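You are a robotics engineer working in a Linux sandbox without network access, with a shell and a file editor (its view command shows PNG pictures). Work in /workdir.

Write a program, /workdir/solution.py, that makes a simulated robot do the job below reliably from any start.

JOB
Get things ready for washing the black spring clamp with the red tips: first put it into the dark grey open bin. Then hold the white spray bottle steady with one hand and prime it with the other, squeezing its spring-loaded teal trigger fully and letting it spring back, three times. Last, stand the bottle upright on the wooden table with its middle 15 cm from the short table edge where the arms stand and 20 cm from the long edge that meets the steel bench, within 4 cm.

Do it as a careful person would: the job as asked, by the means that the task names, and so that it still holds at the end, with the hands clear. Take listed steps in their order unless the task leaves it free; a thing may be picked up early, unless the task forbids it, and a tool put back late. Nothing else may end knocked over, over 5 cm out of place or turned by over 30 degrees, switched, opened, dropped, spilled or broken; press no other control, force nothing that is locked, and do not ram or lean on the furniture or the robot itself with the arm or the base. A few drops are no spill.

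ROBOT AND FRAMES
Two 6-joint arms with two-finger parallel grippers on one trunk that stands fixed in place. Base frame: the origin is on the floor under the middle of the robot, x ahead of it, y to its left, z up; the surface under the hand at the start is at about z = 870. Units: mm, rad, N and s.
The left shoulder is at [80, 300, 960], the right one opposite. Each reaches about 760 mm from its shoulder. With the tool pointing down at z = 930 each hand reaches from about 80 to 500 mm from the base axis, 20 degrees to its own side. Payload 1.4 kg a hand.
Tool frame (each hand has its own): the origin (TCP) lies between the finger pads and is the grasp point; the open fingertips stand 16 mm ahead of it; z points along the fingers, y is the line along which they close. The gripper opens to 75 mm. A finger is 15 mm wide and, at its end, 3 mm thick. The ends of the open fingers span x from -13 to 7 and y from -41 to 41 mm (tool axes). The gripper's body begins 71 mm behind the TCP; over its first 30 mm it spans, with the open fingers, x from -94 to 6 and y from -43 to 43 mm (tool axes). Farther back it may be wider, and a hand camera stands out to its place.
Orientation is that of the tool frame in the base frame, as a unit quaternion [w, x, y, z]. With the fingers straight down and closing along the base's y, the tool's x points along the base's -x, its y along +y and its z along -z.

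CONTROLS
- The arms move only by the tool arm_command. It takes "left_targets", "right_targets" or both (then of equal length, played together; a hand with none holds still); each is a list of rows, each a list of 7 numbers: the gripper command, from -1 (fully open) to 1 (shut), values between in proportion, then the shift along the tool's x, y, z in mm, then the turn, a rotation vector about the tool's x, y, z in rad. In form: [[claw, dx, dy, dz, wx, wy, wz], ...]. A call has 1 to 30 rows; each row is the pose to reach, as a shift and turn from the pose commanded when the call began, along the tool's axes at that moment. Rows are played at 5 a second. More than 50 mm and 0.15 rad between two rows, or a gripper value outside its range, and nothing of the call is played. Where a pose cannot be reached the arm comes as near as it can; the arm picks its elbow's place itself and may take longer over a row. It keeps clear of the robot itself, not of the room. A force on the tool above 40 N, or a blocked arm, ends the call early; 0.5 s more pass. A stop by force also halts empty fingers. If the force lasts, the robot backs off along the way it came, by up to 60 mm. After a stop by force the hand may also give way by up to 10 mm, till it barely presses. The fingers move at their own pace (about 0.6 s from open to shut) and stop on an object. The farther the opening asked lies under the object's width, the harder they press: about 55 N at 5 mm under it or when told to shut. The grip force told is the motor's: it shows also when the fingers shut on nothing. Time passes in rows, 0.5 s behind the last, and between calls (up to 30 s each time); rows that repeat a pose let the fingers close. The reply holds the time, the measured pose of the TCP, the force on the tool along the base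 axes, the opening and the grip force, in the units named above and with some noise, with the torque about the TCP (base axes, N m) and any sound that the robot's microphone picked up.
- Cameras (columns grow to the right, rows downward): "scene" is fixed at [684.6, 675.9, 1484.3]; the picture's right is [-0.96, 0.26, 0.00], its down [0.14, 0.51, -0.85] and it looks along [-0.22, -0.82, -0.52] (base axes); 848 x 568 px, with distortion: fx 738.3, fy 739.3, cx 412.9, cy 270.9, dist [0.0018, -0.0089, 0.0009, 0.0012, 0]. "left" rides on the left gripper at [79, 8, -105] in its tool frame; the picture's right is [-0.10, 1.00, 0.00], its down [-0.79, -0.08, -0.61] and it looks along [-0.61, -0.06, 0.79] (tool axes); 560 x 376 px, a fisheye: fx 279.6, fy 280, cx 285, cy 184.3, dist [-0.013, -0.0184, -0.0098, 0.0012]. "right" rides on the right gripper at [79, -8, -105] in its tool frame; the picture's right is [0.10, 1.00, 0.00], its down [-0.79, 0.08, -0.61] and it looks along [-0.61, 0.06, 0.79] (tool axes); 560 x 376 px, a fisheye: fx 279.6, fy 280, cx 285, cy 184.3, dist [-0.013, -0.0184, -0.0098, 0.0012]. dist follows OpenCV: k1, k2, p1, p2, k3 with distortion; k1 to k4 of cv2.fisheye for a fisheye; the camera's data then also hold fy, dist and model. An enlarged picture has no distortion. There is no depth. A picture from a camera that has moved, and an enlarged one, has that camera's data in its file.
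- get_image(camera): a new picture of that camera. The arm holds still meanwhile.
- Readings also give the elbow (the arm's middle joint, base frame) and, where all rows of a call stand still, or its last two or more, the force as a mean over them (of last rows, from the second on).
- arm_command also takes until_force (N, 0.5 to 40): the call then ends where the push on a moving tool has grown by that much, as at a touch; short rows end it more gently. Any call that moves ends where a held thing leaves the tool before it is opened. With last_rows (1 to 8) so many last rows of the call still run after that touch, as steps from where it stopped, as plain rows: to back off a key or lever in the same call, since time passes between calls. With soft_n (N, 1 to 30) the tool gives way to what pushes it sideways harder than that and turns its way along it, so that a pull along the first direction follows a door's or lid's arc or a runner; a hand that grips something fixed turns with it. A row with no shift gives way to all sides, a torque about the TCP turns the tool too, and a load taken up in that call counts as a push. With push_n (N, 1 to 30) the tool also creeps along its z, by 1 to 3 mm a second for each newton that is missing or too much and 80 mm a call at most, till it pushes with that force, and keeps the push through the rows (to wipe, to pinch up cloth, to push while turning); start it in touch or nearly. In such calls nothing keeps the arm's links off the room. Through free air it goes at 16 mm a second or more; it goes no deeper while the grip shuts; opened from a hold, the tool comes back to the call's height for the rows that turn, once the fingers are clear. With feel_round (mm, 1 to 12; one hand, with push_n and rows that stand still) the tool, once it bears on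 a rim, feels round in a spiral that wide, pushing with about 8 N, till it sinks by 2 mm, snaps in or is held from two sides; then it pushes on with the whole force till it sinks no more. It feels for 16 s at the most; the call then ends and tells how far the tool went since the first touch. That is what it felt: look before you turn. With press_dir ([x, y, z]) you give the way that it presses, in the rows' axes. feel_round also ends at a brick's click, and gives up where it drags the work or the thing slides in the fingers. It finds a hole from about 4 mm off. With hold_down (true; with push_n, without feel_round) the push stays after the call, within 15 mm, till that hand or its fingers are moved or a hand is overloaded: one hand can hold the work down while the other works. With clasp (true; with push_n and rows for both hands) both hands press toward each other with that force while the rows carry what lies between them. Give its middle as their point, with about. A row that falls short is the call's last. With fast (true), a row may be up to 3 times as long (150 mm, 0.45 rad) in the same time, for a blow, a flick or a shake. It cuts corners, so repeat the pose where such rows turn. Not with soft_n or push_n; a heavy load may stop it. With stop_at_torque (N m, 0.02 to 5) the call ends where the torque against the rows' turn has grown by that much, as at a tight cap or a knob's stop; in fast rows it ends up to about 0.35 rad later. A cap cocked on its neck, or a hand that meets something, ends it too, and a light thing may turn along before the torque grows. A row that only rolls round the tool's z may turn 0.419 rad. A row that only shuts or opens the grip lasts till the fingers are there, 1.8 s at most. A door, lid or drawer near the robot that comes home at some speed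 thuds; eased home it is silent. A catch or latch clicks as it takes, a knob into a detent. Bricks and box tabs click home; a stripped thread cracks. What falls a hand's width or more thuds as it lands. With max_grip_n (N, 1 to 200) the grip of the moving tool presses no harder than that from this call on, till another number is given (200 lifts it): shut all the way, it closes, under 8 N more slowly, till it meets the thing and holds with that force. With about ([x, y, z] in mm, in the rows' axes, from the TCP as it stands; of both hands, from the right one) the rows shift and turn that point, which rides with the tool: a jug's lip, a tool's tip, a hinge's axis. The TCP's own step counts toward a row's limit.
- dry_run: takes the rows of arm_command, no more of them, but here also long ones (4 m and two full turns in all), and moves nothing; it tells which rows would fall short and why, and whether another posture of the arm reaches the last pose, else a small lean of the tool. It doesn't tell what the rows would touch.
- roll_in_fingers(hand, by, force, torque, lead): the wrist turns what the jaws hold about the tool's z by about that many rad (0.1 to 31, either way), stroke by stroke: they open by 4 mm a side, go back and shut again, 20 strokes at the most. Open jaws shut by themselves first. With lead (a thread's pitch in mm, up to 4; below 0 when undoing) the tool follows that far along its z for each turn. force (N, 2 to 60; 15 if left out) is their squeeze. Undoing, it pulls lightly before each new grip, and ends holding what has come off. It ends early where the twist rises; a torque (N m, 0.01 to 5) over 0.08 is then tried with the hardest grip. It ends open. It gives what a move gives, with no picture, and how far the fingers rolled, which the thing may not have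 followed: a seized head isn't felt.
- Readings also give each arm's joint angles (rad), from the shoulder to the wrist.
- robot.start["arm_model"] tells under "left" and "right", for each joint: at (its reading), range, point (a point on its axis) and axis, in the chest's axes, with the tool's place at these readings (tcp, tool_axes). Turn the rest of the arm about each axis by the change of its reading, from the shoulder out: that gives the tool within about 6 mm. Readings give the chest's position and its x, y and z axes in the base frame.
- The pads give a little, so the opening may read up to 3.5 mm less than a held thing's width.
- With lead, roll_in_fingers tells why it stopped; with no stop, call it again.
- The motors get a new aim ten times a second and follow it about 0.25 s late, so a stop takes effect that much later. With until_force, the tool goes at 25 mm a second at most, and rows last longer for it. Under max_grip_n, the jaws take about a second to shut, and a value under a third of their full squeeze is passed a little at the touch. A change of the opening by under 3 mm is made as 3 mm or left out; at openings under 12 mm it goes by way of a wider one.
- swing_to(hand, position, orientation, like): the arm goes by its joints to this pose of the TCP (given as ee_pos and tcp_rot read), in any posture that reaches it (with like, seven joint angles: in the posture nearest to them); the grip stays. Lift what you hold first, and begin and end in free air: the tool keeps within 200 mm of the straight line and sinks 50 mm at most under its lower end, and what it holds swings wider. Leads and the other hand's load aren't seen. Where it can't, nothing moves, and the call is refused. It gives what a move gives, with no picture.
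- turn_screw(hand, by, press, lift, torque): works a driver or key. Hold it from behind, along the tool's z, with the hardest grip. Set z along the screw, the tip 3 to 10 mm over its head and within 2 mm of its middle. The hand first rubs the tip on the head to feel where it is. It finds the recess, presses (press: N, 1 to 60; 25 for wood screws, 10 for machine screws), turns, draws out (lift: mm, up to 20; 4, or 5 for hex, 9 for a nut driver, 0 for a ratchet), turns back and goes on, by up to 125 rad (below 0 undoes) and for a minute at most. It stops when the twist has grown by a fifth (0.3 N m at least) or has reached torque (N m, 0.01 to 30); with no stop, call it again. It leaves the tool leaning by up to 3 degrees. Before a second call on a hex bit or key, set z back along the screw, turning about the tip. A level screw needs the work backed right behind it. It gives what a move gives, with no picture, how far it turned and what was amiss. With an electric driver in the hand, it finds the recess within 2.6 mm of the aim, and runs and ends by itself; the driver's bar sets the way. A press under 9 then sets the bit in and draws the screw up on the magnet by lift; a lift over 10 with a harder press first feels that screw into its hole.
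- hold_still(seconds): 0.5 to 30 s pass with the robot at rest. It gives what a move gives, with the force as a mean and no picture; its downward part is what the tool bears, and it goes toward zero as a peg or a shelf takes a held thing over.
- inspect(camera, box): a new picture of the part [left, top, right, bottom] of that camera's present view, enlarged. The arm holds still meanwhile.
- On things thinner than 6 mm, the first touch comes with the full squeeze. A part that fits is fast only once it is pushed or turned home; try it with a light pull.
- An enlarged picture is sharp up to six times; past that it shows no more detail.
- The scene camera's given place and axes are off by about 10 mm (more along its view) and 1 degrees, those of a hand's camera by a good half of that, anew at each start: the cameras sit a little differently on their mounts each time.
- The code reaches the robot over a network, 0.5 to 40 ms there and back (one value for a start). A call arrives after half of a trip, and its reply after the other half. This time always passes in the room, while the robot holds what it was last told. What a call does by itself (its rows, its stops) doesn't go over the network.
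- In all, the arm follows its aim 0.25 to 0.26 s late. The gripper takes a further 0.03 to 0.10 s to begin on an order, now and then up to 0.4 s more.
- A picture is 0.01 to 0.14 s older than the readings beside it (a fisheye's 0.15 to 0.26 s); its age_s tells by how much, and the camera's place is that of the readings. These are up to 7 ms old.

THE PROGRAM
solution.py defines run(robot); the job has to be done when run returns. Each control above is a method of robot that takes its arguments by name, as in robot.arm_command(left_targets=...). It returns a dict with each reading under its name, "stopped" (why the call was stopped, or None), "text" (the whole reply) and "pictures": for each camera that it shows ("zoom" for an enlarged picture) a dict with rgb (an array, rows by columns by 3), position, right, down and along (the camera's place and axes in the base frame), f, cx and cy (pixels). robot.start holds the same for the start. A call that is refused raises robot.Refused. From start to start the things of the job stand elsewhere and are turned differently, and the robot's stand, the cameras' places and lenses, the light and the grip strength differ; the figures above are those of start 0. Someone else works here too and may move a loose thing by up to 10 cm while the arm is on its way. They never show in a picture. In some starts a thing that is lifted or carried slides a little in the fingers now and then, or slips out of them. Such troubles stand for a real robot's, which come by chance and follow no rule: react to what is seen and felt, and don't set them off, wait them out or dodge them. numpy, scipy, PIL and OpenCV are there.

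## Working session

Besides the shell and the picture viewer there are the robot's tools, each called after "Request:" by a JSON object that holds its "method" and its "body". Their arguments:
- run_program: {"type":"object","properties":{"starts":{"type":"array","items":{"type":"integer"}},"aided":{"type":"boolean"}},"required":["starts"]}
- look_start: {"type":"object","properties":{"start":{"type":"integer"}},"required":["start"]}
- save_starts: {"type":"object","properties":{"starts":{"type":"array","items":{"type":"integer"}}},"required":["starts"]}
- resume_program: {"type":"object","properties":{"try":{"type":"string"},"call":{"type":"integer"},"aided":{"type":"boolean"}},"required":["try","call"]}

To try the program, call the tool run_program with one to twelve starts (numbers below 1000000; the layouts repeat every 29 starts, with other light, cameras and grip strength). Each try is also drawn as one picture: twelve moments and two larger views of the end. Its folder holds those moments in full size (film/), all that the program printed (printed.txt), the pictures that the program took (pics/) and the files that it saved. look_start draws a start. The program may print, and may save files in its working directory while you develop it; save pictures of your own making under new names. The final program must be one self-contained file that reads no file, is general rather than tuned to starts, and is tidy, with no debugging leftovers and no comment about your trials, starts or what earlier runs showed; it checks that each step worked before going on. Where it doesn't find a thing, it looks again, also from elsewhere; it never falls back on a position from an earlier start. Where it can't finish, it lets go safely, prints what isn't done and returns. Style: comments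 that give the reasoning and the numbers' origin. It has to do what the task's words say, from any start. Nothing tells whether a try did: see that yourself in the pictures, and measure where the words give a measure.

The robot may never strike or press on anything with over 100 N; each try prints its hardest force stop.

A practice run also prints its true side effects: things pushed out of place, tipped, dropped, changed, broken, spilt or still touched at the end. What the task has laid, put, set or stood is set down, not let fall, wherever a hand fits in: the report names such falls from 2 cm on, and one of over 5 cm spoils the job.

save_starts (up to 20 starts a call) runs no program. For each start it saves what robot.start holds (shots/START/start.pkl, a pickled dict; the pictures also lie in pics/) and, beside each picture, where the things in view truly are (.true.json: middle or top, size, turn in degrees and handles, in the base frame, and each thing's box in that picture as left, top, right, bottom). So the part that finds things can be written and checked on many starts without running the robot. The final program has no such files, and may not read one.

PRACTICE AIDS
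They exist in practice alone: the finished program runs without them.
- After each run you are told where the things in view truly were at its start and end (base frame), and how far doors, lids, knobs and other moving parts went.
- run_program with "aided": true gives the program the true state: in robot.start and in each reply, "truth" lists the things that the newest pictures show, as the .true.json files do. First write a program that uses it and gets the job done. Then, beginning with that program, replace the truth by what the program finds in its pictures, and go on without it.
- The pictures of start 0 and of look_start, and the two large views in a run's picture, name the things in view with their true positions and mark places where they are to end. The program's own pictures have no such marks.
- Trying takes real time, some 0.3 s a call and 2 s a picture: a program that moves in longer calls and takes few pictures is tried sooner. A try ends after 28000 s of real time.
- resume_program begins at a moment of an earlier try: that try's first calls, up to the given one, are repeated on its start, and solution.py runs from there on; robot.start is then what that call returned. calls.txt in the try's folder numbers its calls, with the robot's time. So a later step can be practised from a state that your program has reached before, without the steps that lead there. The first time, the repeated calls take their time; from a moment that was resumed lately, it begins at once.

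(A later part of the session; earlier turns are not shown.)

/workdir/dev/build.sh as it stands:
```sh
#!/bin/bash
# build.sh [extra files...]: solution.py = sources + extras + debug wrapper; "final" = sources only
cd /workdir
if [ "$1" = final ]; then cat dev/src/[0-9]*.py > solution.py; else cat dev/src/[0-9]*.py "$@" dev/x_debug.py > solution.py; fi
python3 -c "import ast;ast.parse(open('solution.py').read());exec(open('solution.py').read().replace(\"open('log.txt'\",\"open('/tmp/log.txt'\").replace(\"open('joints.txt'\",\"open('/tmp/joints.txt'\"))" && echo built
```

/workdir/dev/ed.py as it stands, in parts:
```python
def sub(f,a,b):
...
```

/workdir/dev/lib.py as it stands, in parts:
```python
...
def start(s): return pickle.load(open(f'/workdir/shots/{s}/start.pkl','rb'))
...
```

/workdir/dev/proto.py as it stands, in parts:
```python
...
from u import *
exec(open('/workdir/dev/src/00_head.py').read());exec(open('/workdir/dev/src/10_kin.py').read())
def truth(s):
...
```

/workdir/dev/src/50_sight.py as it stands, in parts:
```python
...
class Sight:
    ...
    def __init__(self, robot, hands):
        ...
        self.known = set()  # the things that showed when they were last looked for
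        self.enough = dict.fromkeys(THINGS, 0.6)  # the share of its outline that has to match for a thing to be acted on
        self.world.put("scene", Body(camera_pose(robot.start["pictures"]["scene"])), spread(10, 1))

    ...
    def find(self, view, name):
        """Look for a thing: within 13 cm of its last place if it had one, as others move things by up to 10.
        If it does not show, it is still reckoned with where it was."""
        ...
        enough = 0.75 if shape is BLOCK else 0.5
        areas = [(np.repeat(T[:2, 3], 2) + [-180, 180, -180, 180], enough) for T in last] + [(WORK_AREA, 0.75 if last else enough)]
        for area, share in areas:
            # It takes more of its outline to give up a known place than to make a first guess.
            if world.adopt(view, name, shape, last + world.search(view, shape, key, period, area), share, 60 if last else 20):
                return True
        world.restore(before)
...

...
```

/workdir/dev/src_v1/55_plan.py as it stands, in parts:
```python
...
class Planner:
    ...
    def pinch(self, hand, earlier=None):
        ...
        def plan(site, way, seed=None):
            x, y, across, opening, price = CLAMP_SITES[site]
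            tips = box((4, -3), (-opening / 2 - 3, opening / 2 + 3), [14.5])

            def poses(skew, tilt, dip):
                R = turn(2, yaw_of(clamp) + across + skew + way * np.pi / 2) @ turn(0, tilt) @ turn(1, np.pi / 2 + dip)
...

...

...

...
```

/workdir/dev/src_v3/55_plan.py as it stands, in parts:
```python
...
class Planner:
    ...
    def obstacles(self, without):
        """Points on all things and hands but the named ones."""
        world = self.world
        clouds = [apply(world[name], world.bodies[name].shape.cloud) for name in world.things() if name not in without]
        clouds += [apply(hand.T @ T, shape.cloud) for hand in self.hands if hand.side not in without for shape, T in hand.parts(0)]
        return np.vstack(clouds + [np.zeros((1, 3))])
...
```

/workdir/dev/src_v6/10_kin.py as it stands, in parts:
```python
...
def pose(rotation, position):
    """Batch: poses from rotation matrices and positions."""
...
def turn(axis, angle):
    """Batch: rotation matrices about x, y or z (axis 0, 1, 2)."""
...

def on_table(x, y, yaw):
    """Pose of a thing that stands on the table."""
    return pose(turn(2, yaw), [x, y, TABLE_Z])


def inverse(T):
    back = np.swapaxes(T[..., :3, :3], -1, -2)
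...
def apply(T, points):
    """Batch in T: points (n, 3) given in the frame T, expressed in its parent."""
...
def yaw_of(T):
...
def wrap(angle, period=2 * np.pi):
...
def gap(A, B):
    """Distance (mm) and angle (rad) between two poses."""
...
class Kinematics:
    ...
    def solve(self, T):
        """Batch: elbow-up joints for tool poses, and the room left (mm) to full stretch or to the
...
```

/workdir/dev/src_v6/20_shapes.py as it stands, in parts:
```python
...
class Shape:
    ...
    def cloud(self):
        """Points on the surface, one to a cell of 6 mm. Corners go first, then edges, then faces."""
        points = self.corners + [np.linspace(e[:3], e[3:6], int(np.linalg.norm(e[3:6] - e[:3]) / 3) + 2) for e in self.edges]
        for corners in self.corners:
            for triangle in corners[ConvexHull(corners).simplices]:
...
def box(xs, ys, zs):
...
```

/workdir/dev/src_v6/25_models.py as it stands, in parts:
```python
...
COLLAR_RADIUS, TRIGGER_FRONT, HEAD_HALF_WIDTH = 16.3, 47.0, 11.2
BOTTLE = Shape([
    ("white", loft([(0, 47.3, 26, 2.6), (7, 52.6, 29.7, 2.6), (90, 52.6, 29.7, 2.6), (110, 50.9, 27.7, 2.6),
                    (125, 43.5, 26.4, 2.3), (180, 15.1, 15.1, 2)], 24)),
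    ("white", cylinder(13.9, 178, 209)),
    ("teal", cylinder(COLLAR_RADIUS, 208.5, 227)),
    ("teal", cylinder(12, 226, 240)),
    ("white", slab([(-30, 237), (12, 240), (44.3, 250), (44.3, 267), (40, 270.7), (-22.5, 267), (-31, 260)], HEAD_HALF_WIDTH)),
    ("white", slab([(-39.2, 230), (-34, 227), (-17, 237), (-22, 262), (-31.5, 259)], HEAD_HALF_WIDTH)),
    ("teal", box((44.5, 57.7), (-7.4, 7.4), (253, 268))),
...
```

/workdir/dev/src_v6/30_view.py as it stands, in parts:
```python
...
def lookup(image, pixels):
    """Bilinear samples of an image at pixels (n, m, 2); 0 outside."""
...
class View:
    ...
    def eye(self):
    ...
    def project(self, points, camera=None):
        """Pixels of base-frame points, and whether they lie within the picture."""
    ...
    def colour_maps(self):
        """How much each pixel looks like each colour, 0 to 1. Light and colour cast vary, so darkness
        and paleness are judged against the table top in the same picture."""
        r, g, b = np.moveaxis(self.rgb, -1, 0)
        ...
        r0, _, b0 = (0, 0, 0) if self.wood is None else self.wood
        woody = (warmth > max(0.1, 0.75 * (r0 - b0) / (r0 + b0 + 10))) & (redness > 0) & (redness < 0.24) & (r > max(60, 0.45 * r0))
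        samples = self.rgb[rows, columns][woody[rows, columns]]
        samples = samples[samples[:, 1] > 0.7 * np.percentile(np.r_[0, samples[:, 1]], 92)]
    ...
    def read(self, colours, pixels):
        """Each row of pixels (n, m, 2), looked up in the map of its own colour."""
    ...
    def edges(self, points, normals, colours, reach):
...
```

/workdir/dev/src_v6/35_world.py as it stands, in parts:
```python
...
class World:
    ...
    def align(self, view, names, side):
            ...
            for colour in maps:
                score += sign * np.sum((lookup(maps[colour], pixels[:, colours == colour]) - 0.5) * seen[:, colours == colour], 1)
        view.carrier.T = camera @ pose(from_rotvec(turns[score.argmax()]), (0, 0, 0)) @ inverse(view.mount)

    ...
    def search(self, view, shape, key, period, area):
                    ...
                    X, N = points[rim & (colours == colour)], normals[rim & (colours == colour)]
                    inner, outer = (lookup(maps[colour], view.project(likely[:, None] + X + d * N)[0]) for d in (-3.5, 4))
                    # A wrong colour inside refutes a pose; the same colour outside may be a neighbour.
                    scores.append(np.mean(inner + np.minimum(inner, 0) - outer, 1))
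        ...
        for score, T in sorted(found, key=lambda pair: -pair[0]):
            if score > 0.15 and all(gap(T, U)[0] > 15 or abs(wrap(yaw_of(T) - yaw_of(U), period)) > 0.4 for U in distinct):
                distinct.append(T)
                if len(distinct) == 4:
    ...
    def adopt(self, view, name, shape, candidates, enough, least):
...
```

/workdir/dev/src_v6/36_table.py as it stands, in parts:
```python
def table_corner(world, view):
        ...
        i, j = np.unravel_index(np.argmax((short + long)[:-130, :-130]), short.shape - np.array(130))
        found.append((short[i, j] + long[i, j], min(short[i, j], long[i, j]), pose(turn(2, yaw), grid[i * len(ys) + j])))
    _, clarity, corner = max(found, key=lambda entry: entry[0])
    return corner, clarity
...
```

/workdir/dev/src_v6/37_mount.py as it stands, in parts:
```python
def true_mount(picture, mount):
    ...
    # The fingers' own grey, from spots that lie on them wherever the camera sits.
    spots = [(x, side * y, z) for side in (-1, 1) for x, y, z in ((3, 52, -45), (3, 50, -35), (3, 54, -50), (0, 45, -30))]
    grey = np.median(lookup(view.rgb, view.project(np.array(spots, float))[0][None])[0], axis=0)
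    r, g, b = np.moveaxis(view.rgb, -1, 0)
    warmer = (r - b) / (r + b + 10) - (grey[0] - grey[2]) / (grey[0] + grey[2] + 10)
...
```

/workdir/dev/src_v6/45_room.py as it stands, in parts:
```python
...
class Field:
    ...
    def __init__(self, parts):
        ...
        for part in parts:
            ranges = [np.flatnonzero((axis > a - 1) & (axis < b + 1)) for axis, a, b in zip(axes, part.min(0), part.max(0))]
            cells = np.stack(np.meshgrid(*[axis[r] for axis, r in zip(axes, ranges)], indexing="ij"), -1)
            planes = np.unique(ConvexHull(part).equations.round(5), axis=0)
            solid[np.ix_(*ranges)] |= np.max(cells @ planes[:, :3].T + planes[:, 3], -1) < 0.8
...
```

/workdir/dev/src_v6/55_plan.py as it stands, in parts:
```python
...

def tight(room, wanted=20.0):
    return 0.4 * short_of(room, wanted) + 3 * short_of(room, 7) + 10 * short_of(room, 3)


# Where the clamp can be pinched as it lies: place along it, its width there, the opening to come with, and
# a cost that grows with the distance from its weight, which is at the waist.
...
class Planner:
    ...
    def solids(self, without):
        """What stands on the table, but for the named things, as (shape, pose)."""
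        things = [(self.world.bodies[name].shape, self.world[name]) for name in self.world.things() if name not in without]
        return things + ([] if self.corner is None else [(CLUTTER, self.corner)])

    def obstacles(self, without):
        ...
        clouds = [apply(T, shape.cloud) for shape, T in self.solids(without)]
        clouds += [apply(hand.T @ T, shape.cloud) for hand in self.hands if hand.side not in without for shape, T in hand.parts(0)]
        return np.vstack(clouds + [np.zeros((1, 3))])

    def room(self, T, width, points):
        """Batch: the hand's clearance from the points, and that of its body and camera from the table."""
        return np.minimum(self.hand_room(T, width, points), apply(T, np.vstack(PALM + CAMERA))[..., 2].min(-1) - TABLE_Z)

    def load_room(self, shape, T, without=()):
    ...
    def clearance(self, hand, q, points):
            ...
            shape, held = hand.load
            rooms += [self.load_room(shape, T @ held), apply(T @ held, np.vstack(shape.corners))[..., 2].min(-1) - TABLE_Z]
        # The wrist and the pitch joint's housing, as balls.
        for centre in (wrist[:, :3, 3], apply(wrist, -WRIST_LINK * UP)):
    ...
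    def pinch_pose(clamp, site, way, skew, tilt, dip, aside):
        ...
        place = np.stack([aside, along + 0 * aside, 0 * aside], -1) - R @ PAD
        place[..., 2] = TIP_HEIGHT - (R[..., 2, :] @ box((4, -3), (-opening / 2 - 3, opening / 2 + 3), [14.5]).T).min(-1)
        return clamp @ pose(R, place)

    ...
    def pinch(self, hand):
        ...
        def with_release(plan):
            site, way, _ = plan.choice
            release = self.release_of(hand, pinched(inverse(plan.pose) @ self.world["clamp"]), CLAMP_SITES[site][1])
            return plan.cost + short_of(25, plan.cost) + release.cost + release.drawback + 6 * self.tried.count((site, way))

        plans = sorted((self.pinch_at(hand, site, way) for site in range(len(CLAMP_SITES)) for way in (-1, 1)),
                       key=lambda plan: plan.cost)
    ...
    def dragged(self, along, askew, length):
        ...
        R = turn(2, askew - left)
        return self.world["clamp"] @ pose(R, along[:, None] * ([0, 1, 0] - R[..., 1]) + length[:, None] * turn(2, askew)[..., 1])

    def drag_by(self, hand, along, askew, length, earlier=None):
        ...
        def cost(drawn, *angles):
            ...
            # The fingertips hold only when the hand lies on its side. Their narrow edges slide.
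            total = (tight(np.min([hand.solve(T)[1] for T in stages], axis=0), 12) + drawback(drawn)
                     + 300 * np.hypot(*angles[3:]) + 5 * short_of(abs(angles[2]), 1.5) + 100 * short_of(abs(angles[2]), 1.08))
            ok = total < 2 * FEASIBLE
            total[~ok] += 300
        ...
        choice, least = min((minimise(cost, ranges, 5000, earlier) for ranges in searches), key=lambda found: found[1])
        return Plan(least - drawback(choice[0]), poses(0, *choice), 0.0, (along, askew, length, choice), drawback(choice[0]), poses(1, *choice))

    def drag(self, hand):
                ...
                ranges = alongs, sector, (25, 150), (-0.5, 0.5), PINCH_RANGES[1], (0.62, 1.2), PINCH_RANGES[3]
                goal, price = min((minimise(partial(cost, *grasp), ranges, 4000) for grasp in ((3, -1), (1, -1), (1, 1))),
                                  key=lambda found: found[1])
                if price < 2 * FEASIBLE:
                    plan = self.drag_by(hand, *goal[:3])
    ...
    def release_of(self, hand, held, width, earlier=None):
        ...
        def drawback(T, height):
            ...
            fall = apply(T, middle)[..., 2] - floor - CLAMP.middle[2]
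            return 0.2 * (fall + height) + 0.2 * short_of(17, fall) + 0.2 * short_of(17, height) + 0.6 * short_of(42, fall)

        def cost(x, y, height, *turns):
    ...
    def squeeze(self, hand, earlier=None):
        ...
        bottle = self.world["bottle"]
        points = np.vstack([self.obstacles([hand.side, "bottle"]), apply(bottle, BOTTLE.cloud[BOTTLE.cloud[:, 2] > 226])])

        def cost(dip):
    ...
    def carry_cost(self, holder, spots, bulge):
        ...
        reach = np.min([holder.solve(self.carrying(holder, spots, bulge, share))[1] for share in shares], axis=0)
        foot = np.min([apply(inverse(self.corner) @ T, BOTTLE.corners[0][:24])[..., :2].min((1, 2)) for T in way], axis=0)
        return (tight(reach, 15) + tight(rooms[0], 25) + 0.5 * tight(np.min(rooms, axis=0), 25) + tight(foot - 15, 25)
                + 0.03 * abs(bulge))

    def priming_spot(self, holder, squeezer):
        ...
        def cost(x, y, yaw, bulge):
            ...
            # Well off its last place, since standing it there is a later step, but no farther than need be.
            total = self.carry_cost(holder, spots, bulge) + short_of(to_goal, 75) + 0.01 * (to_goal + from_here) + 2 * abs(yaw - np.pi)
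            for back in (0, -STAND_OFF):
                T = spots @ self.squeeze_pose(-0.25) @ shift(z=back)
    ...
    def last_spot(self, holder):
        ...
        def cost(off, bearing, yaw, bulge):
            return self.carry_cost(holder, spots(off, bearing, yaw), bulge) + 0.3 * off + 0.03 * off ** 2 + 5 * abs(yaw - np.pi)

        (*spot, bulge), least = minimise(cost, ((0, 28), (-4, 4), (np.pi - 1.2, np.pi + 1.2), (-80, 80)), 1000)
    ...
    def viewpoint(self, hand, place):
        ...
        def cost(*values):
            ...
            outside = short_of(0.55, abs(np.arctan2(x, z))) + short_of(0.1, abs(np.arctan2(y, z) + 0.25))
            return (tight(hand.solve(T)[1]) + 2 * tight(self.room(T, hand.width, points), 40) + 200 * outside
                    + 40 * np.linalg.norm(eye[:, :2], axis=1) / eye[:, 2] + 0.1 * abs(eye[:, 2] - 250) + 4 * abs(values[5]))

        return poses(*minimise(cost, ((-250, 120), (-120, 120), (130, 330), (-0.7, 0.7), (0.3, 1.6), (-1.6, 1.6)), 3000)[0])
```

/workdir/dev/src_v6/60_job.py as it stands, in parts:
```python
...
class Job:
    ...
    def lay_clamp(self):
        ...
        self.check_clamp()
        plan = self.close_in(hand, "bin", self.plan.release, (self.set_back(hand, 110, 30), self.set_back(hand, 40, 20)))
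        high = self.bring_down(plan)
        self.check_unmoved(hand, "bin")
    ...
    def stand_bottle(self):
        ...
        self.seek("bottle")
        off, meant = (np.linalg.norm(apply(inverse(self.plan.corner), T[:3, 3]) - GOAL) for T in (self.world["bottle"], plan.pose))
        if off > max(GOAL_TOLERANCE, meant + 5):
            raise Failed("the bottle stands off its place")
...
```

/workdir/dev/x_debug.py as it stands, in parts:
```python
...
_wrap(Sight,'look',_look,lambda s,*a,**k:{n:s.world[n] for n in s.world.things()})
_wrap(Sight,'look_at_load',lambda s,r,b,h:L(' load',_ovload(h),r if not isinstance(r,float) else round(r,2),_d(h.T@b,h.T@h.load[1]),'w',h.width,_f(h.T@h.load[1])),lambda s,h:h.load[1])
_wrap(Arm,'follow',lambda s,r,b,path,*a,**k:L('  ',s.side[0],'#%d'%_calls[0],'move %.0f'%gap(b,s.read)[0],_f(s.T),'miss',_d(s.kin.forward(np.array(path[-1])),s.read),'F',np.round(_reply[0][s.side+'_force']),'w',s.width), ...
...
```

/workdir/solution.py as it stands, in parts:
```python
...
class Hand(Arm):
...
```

```bash
cd /workdir; grep -l on_table dev/*.py | tr '\n' ' '; cat > /tmp/e.py <<'EOF'
exec(open('/workdir/dev/ed.py').read())
sub('10_kin.py','''def on_table(x, y, yaw):
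    """Pose of a thing that stands on the table."""
    return pose(turn(2, yaw), [x, y, TABLE_Z])


''','')
sub('20_shapes.py','''        points = self.corners + [np.linspace(e[:3], e[3:6], int(np.linalg.norm(e[3:6] - e[:3]) / 3) + 2) for e in self.edges]
''','''        ends = zip(self.edges[:, :3], self.edges[:, 3:6])
        points = self.corners + [np.linspace(a, b, int(np.linalg.norm(b - a) / 3) + 2) for a, b in ends]
''')
sub('25_models.py','''(-22.5, 267), (-31, 260)], HEAD_HALF_WIDTH)),''','''(-22.5, 267), (-31, 260)],
                   HEAD_HALF_WIDTH)),''')
sub('30_view.py','''        woody = (warmth > max(0.1, 0.75 * (r0 - b0) / (r0 + b0 + 10))) & (redness > 0) & (redness < 0.24) & (r > max(60, 0.45 * r0))
''','''        warm = warmth > max(0.1, 0.75 * (r0 - b0) / (r0 + b0 + 10))
        woody = warm & (redness > 0) & (redness < 0.24) & (r > max(60, 0.45 * r0))
''')
sub('30_view.py','''        and paleness are judged against the table top in the same picture."""''','''        and paleness are judged against the table top in the same picture. Each ramp spans the gap between
        a colour's values in the pictures and those of its nearest neighbour."""''')
sub('35_world.py','''                score += sign * np.sum((lookup(maps[colour], pixels[:, colours == colour]) - 0.5) * seen[:, colours == colour], 1)
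''','''                own = colours == colour
                score += sign * np.sum((lookup(maps[colour], pixels[:, own]) - 0.5) * seen[:, own], 1)
''')
sub('35_world.py','''                    inner, outer = (lookup(maps[colour], view.project(likely[:, None] + X + d * N)[0]) for d in (-3.5, 4))
''','''                    inner, outer = (lookup(maps[colour], view.project(likely[:, None] + X + out * N)[0])
                                    for out in (-3.5, 4))
''')
sub('35_world.py','''            if score > 0.15 and all(gap(T, U)[0] > 15 or abs(wrap(yaw_of(T) - yaw_of(U), period)) > 0.4 for U in distinct):
''','''            new = all(gap(T, U)[0] > 15 or abs(wrap(yaw_of(T) - yaw_of(U), period)) > 0.4 for U in distinct)
            if score > 0.15 and new:
''')
sub('36_table.py','''        found.append((short[i, j] + long[i, j], min(short[i, j], long[i, j]), pose(turn(2, yaw), grid[i * len(ys) + j])))
''','''        edges = short[i, j], long[i, j]
        found.append((sum(edges), min(edges), pose(turn(2, yaw), grid[i * len(ys) + j])))
''')
sub('37_mount.py','''    spots = [(x, side * y, z) for side in (-1, 1) for x, y, z in ((3, 52, -45), (3, 50, -35), (3, 54, -50), (0, 45, -30))]
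''','''    spots = [(x, side * y, z) for side in (-1, 1)
             for x, y, z in ((3, 52, -45), (3, 50, -35), (3, 54, -50), (0, 45, -30))]
''')
sub('45_room.py','''            ranges = [np.flatnonzero((axis > a - 1) & (axis < b + 1)) for axis, a, b in zip(axes, part.min(0), part.max(0))]
''','''            ranges = [np.flatnonzero((axis > a - 1) & (axis < b + 1))
                      for axis, a, b in zip(axes, part.min(0), part.max(0))]
''')
sub('50_sight.py','''        self.enough = dict.fromkeys(THINGS, 0.6)  # the share of its outline that has to match for a thing to be acted on
''','''        self.enough = dict.fromkeys(THINGS, 0.6)  # the share of a thing's outline that has to match, to act on it
''')
sub('50_sight.py','''        areas = [(np.repeat(T[:2, 3], 2) + [-180, 180, -180, 180], enough) for T in last] + [(WORK_AREA, 0.75 if last else enough)]
        for area, share in areas:
            # It takes more of its outline to give up a known place than to make a first guess.
            if world.adopt(view, name, shape, last + world.search(view, shape, key, period, area), share, 60 if last else 20):
''','''        nearby = [(np.repeat(T[:2, 3], 2) + [-180, 180, -180, 180], enough) for T in last]
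        for area, share in nearby + [(WORK_AREA, 0.75 if last else enough)]:
            candidates = last + world.search(view, shape, key, period, area)
            # It takes more of its outline to give up a known place than to make a first guess.
            if world.adopt(view, name, shape, candidates, share, 60 if last else 20):
''')
sub('50_sight.py','''Look for a thing: within 13 cm of its last place if it had one, as others move things by up to 10.''','''Look for a thing: first round its last place if it had one, as others move things by up to 10 cm.''')
sub('55_plan.py','''        things = [(self.world.bodies[name].shape, self.world[name]) for name in self.world.things() if name not in without]
''','''        world = self.world
        things = [(world.bodies[name].shape, world[name]) for name in world.things() if name not in without]
''')
sub('55_plan.py','''        clouds += [apply(hand.T @ T, shape.cloud) for hand in self.hands if hand.side not in without for shape, T in hand.parts(0)]
''','''        clouds += [apply(hand.T @ T, shape.cloud)
                   for hand in self.hands if hand.side not in without for shape, T in hand.parts(0)]
''')
sub('55_plan.py','''        return np.minimum(self.hand_room(T, width, points), apply(T, np.vstack(PALM + CAMERA))[..., 2].min(-1) - TABLE_Z)
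''','''        return np.minimum(self.hand_room(T, width, points), over_table(T, PALM + CAMERA))
''')
sub('55_plan.py','''            rooms += [self.load_room(shape, T @ held), apply(T @ held, np.vstack(shape.corners))[..., 2].min(-1) - TABLE_Z]
''','''            rooms += [self.load_room(shape, T @ held), over_table(T @ held, shape.corners)]
''')
sub('55_plan.py','''# Where the clamp can be pinched as it lies''','''def over_table(T, parts):
    """Batch: the height of the parts' lowest corner."""
    return apply(T, np.vstack(parts))[..., 2].min(-1) - TABLE_Z


# Where the clamp can be pinched as it lies''')
sub('55_plan.py','''def tight(room, wanted=20.0):
''','''def tight(room, wanted=20.0):
    """The cost of having only so much room."""
''')
sub('55_plan.py','''        place[..., 2] = TIP_HEIGHT - (R[..., 2, :] @ box((4, -3), (-opening / 2 - 3, opening / 2 + 3), [14.5]).T).min(-1)
''','''        tips = box((4, -3), (-opening / 2 - 3, opening / 2 + 3), [14.5])
        place[..., 2] = TIP_HEIGHT - (R[..., 2, :] @ tips.T).min(-1)
''')
sub('55_plan.py','''            release = self.release_of(hand, pinched(inverse(plan.pose) @ self.world["clamp"]), CLAMP_SITES[site][1])
            return plan.cost + short_of(25, plan.cost) + release.cost + release.drawback + 6 * self.tried.count((site, way))
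''','''            release = self.release_of(hand, pinched(inverse(plan.pose) @ self.world["clamp"]), CLAMP_SITES[site][1])
            repeats = self.tried.count((site, way))
            return plan.cost + short_of(25, plan.cost) + release.cost + release.drawback + 6 * repeats
''')
sub('55_plan.py','''        return self.world["clamp"] @ pose(R, along[:, None] * ([0, 1, 0] - R[..., 1]) + length[:, None] * turn(2, askew)[..., 1])
''','''        place = along[:, None] * ([0, 1, 0] - R[..., 1]) + length[:, None] * turn(2, askew)[..., 1]
        return self.world["clamp"] @ pose(R, place)
''')
sub('55_plan.py','''            total = (tight(np.min([hand.solve(T)[1] for T in stages], axis=0), 12) + drawback(drawn)
                     + 300 * np.hypot(*angles[3:]) + 5 * short_of(abs(angles[2]), 1.5) + 100 * short_of(abs(angles[2]), 1.08))
''','''            upright = 5 * short_of(abs(angles[2]), 1.5) + 100 * short_of(abs(angles[2]), 1.08)
            reach = np.min([hand.solve(T)[1] for T in stages], axis=0)
            total = tight(reach, 12) + drawback(drawn) + 300 * np.hypot(*angles[3:]) + upright
''')
sub('55_plan.py','''        return Plan(least - drawback(choice[0]), poses(0, *choice), 0.0, (along, askew, length, choice), drawback(choice[0]), poses(1, *choice))
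''','''        price = drawback(choice[0])
        return Plan(least - price, poses(0, *choice), 0.0, (along, askew, length, choice), price, poses(1, *choice))
''')
sub('55_plan.py','''                goal, price = min((minimise(partial(cost, *grasp), ranges, 4000) for grasp in ((3, -1), (1, -1), (1, 1))),
                                  key=lambda found: found[1])
''','''                goals = [minimise(partial(cost, *grasp), ranges, 4000) for grasp in ((3, -1), (1, -1), (1, 1))]
                goal, price = min(goals, key=lambda found: found[1])
''')
sub('55_plan.py','''            return 0.2 * (fall + height) + 0.2 * short_of(17, fall) + 0.2 * short_of(17, height) + 0.6 * short_of(42, fall)
''','''            return 0.2 * (fall + height + short_of(17, fall) + short_of(17, height)) + 0.6 * short_of(42, fall)
''')
sub('55_plan.py','''        points = np.vstack([self.obstacles([hand.side, "bottle"]), apply(bottle, BOTTLE.cloud[BOTTLE.cloud[:, 2] > 226])])
''','''        head = apply(bottle, BOTTLE.cloud[BOTTLE.cloud[:, 2] > 226])
        points = np.vstack([self.obstacles([hand.side, "bottle"]), head])
''')
sub('55_plan.py','''        foot = np.min([apply(inverse(self.corner) @ T, BOTTLE.corners[0][:24])[..., :2].min((1, 2)) for T in way], axis=0)
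        return (tight(reach, 15) + tight(rooms[0], 25) + 0.5 * tight(np.min(rooms, axis=0), 25) + tight(foot - 15, 25)
                + 0.03 * abs(bulge))
''','''        foot = BOTTLE.corners[0][:24]  # its lowest ring
        to_edge = np.min([apply(inverse(self.corner) @ T, foot)[..., :2].min((1, 2)) for T in way], axis=0)
        return (tight(reach, 15) + tight(rooms[0], 25) + 0.5 * tight(np.min(rooms, axis=0), 25)
                + tight(to_edge - 15, 25) + 0.03 * abs(bulge))
''')
sub('55_plan.py','''            total = self.carry_cost(holder, spots, bulge) + short_of(to_goal, 75) + 0.01 * (to_goal + from_here) + 2 * abs(yaw - np.pi)
''','''            total = short_of(to_goal, 75) + 0.01 * (to_goal + from_here)
            total += self.carry_cost(holder, spots, bulge) + 2 * abs(yaw - np.pi)
''')
sub('55_plan.py','''            return self.carry_cost(holder, spots(off, bearing, yaw), bulge) + 0.3 * off + 0.03 * off ** 2 + 5 * abs(yaw - np.pi)
''','''            total = self.carry_cost(holder, spots(off, bearing, yaw), bulge)
            return total + 0.3 * off + 0.03 * off ** 2 + 5 * abs(yaw - np.pi)
''')
sub('55_plan.py','''            return (tight(hand.solve(T)[1]) + 2 * tight(self.room(T, hand.width, points), 40) + 200 * outside
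                    + 40 * np.linalg.norm(eye[:, :2], axis=1) / eye[:, 2] + 0.1 * abs(eye[:, 2] - 250) + 4 * abs(values[5]))

        return poses(*minimise(cost, ((-250, 120), (-120, 120), (130, 330), (-0.7, 0.7), (0.3, 1.6), (-1.6, 1.6)), 3000)[0])''','''            slant = np.linalg.norm(eye[:, :2], axis=1) / eye[:, 2]
            return (tight(hand.solve(T)[1]) + 2 * tight(self.room(T, hand.width, points), 40) + 200 * outside
                    + 40 * slant + 0.1 * abs(eye[:, 2] - 250) + 4 * abs(values[5]))

        ranges = (-250, 120), (-120, 120), (130, 330), (-0.7, 0.7), (0.3, 1.6), (-1.6, 1.6)
        return poses(*minimise(cost, ranges, 3000)[0])''')
sub('60_job.py','''        plan = self.close_in(hand, "bin", self.plan.release, (self.set_back(hand, 110, 30), self.set_back(hand, 40, 20)))
''','''        stations = self.set_back(hand, 110, 30), self.set_back(hand, 40, 20)
        plan = self.close_in(hand, "bin", self.plan.release, stations)
''')
sub('60_job.py','''        off, meant = (np.linalg.norm(apply(inverse(self.plan.corner), T[:3, 3]) - GOAL) for T in (self.world["bottle"], plan.pose))
''','''        goal = apply(self.plan.corner, GOAL)
        off, meant = (np.linalg.norm(T[:3, 3] - goal) for T in (self.world["bottle"], plan.pose))
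''')
EOF
python3 /tmp/e.py; dev/build.sh final; awk 'length>120 {print FILENAME": "FNR": "length}' solution.py; grep -n -i -E "start [0-9]|trial|run [0-9]|earlier run|debug|truth|layout|practice" solution.py; python3 - <<'EOF'
import re
s=open('/workdir/solution.py').read()
print([s[:m.start()].count('\n') for m in re.finditer(r'\n{4,}',s)], [ (s[:m.start()].count('\n')) for m in re.finditer(r'[^\n]\n\n(# -----|def |class )',s)])
EOF
```

```text
dev/lib.py dev/proto.py dev/sol_034.py dev/t_grid14.py dev/t_look.py dev/t_map14.py built
[736] [30, 175, 369, 371, 488, 1097]
```

```bash
cd /workdir; for n in 30 175 369 488 736 1097; do sed -n "$((n)),$((n+4))p" solution.py | cut -c1-80; echo ...; done; head -c 100 dev/src/*.py | grep -c . ; for f in dev/src/[0-9]*.py; do python3 - $f <<'EOF'
import sys
s=open(sys.argv[1]).read()
print(sys.argv[1][8:],len(s)-len(s.lstrip('\n')),len(s)-len(s.rstrip('\n')),end='; ')
EOF
done
```

```text
# ---------------------------------------------------------------- poses
# A pose is a 4x4 matrix; functions marked "batch" take any leading dimensions.

def pose(rotation, position):
    """Batch: poses from rotation matrices and positions."""
...

# ---------------------------------------------------------------- shapes

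class Shape:
    """A union of convex parts, each given as (colour, corner points)."""
...
    skew = np.clip(angle, -CLAMP_TAPER, CLAMP_TAPER) if skew is None else skew
    return held @ pose(turn(2, (angle - skew) * np.sign(held[1, 0])), at) @ shif

# ---------------------------------------------------------------- pictures

...

# ---------------------------------------------------------------- what stands w

def spread(mm, degrees):
    """Covariance of a pose from its sigmas along and about the base's x, y, z."
...
          "clamp": (CLAMP, ((0, 53, 14), "red"), 2 * np.pi)}
WORK_AREA = (440, 920, -480, 480)  # all that the arms can get near



...

# ---------------------------------------------------------------- looking

class Sight:
    """Keeps the world and the hands' errors up to date from pictures."""
...
50
00_head.py 0 2; 10_kin.py 1 2; 20_shapes.py 1 2; 25_models.py 1 1; 27_hand.py 2 1; 30_view.py 1 2; 35_world.py 1 2; 36_table.py 2 1; 37_mount.py 2 1; 40_arm.py 2 1; 42_hand.py 2 1; 45_room.py 2 1; 50_sight.py 2 1; 55_plan.py 2 1; 60_job.py 2 1; 
```

```bash
cd /workdir; python3 - <<'EOF'
import glob
for f in sorted(glob.glob('/workdir/dev/src/[0-9]*.py')):
    s=open(f).read().strip('\n')+'\n'
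    open(f,'w').write(s if '00_head' in f else '\n\n'+s)
EOF
cat >> dev/lib.py <<'EOF'
EOF
sed -i "s/L(' load',_ovload(h),r if not isinstance(r,float) else round(r,2),/L(' load',_ovload(h),'-',/" dev/x_debug.py
dev/build.sh final; wc solution.py
```

```text
built
  1963  13454 103001 solution.py
```

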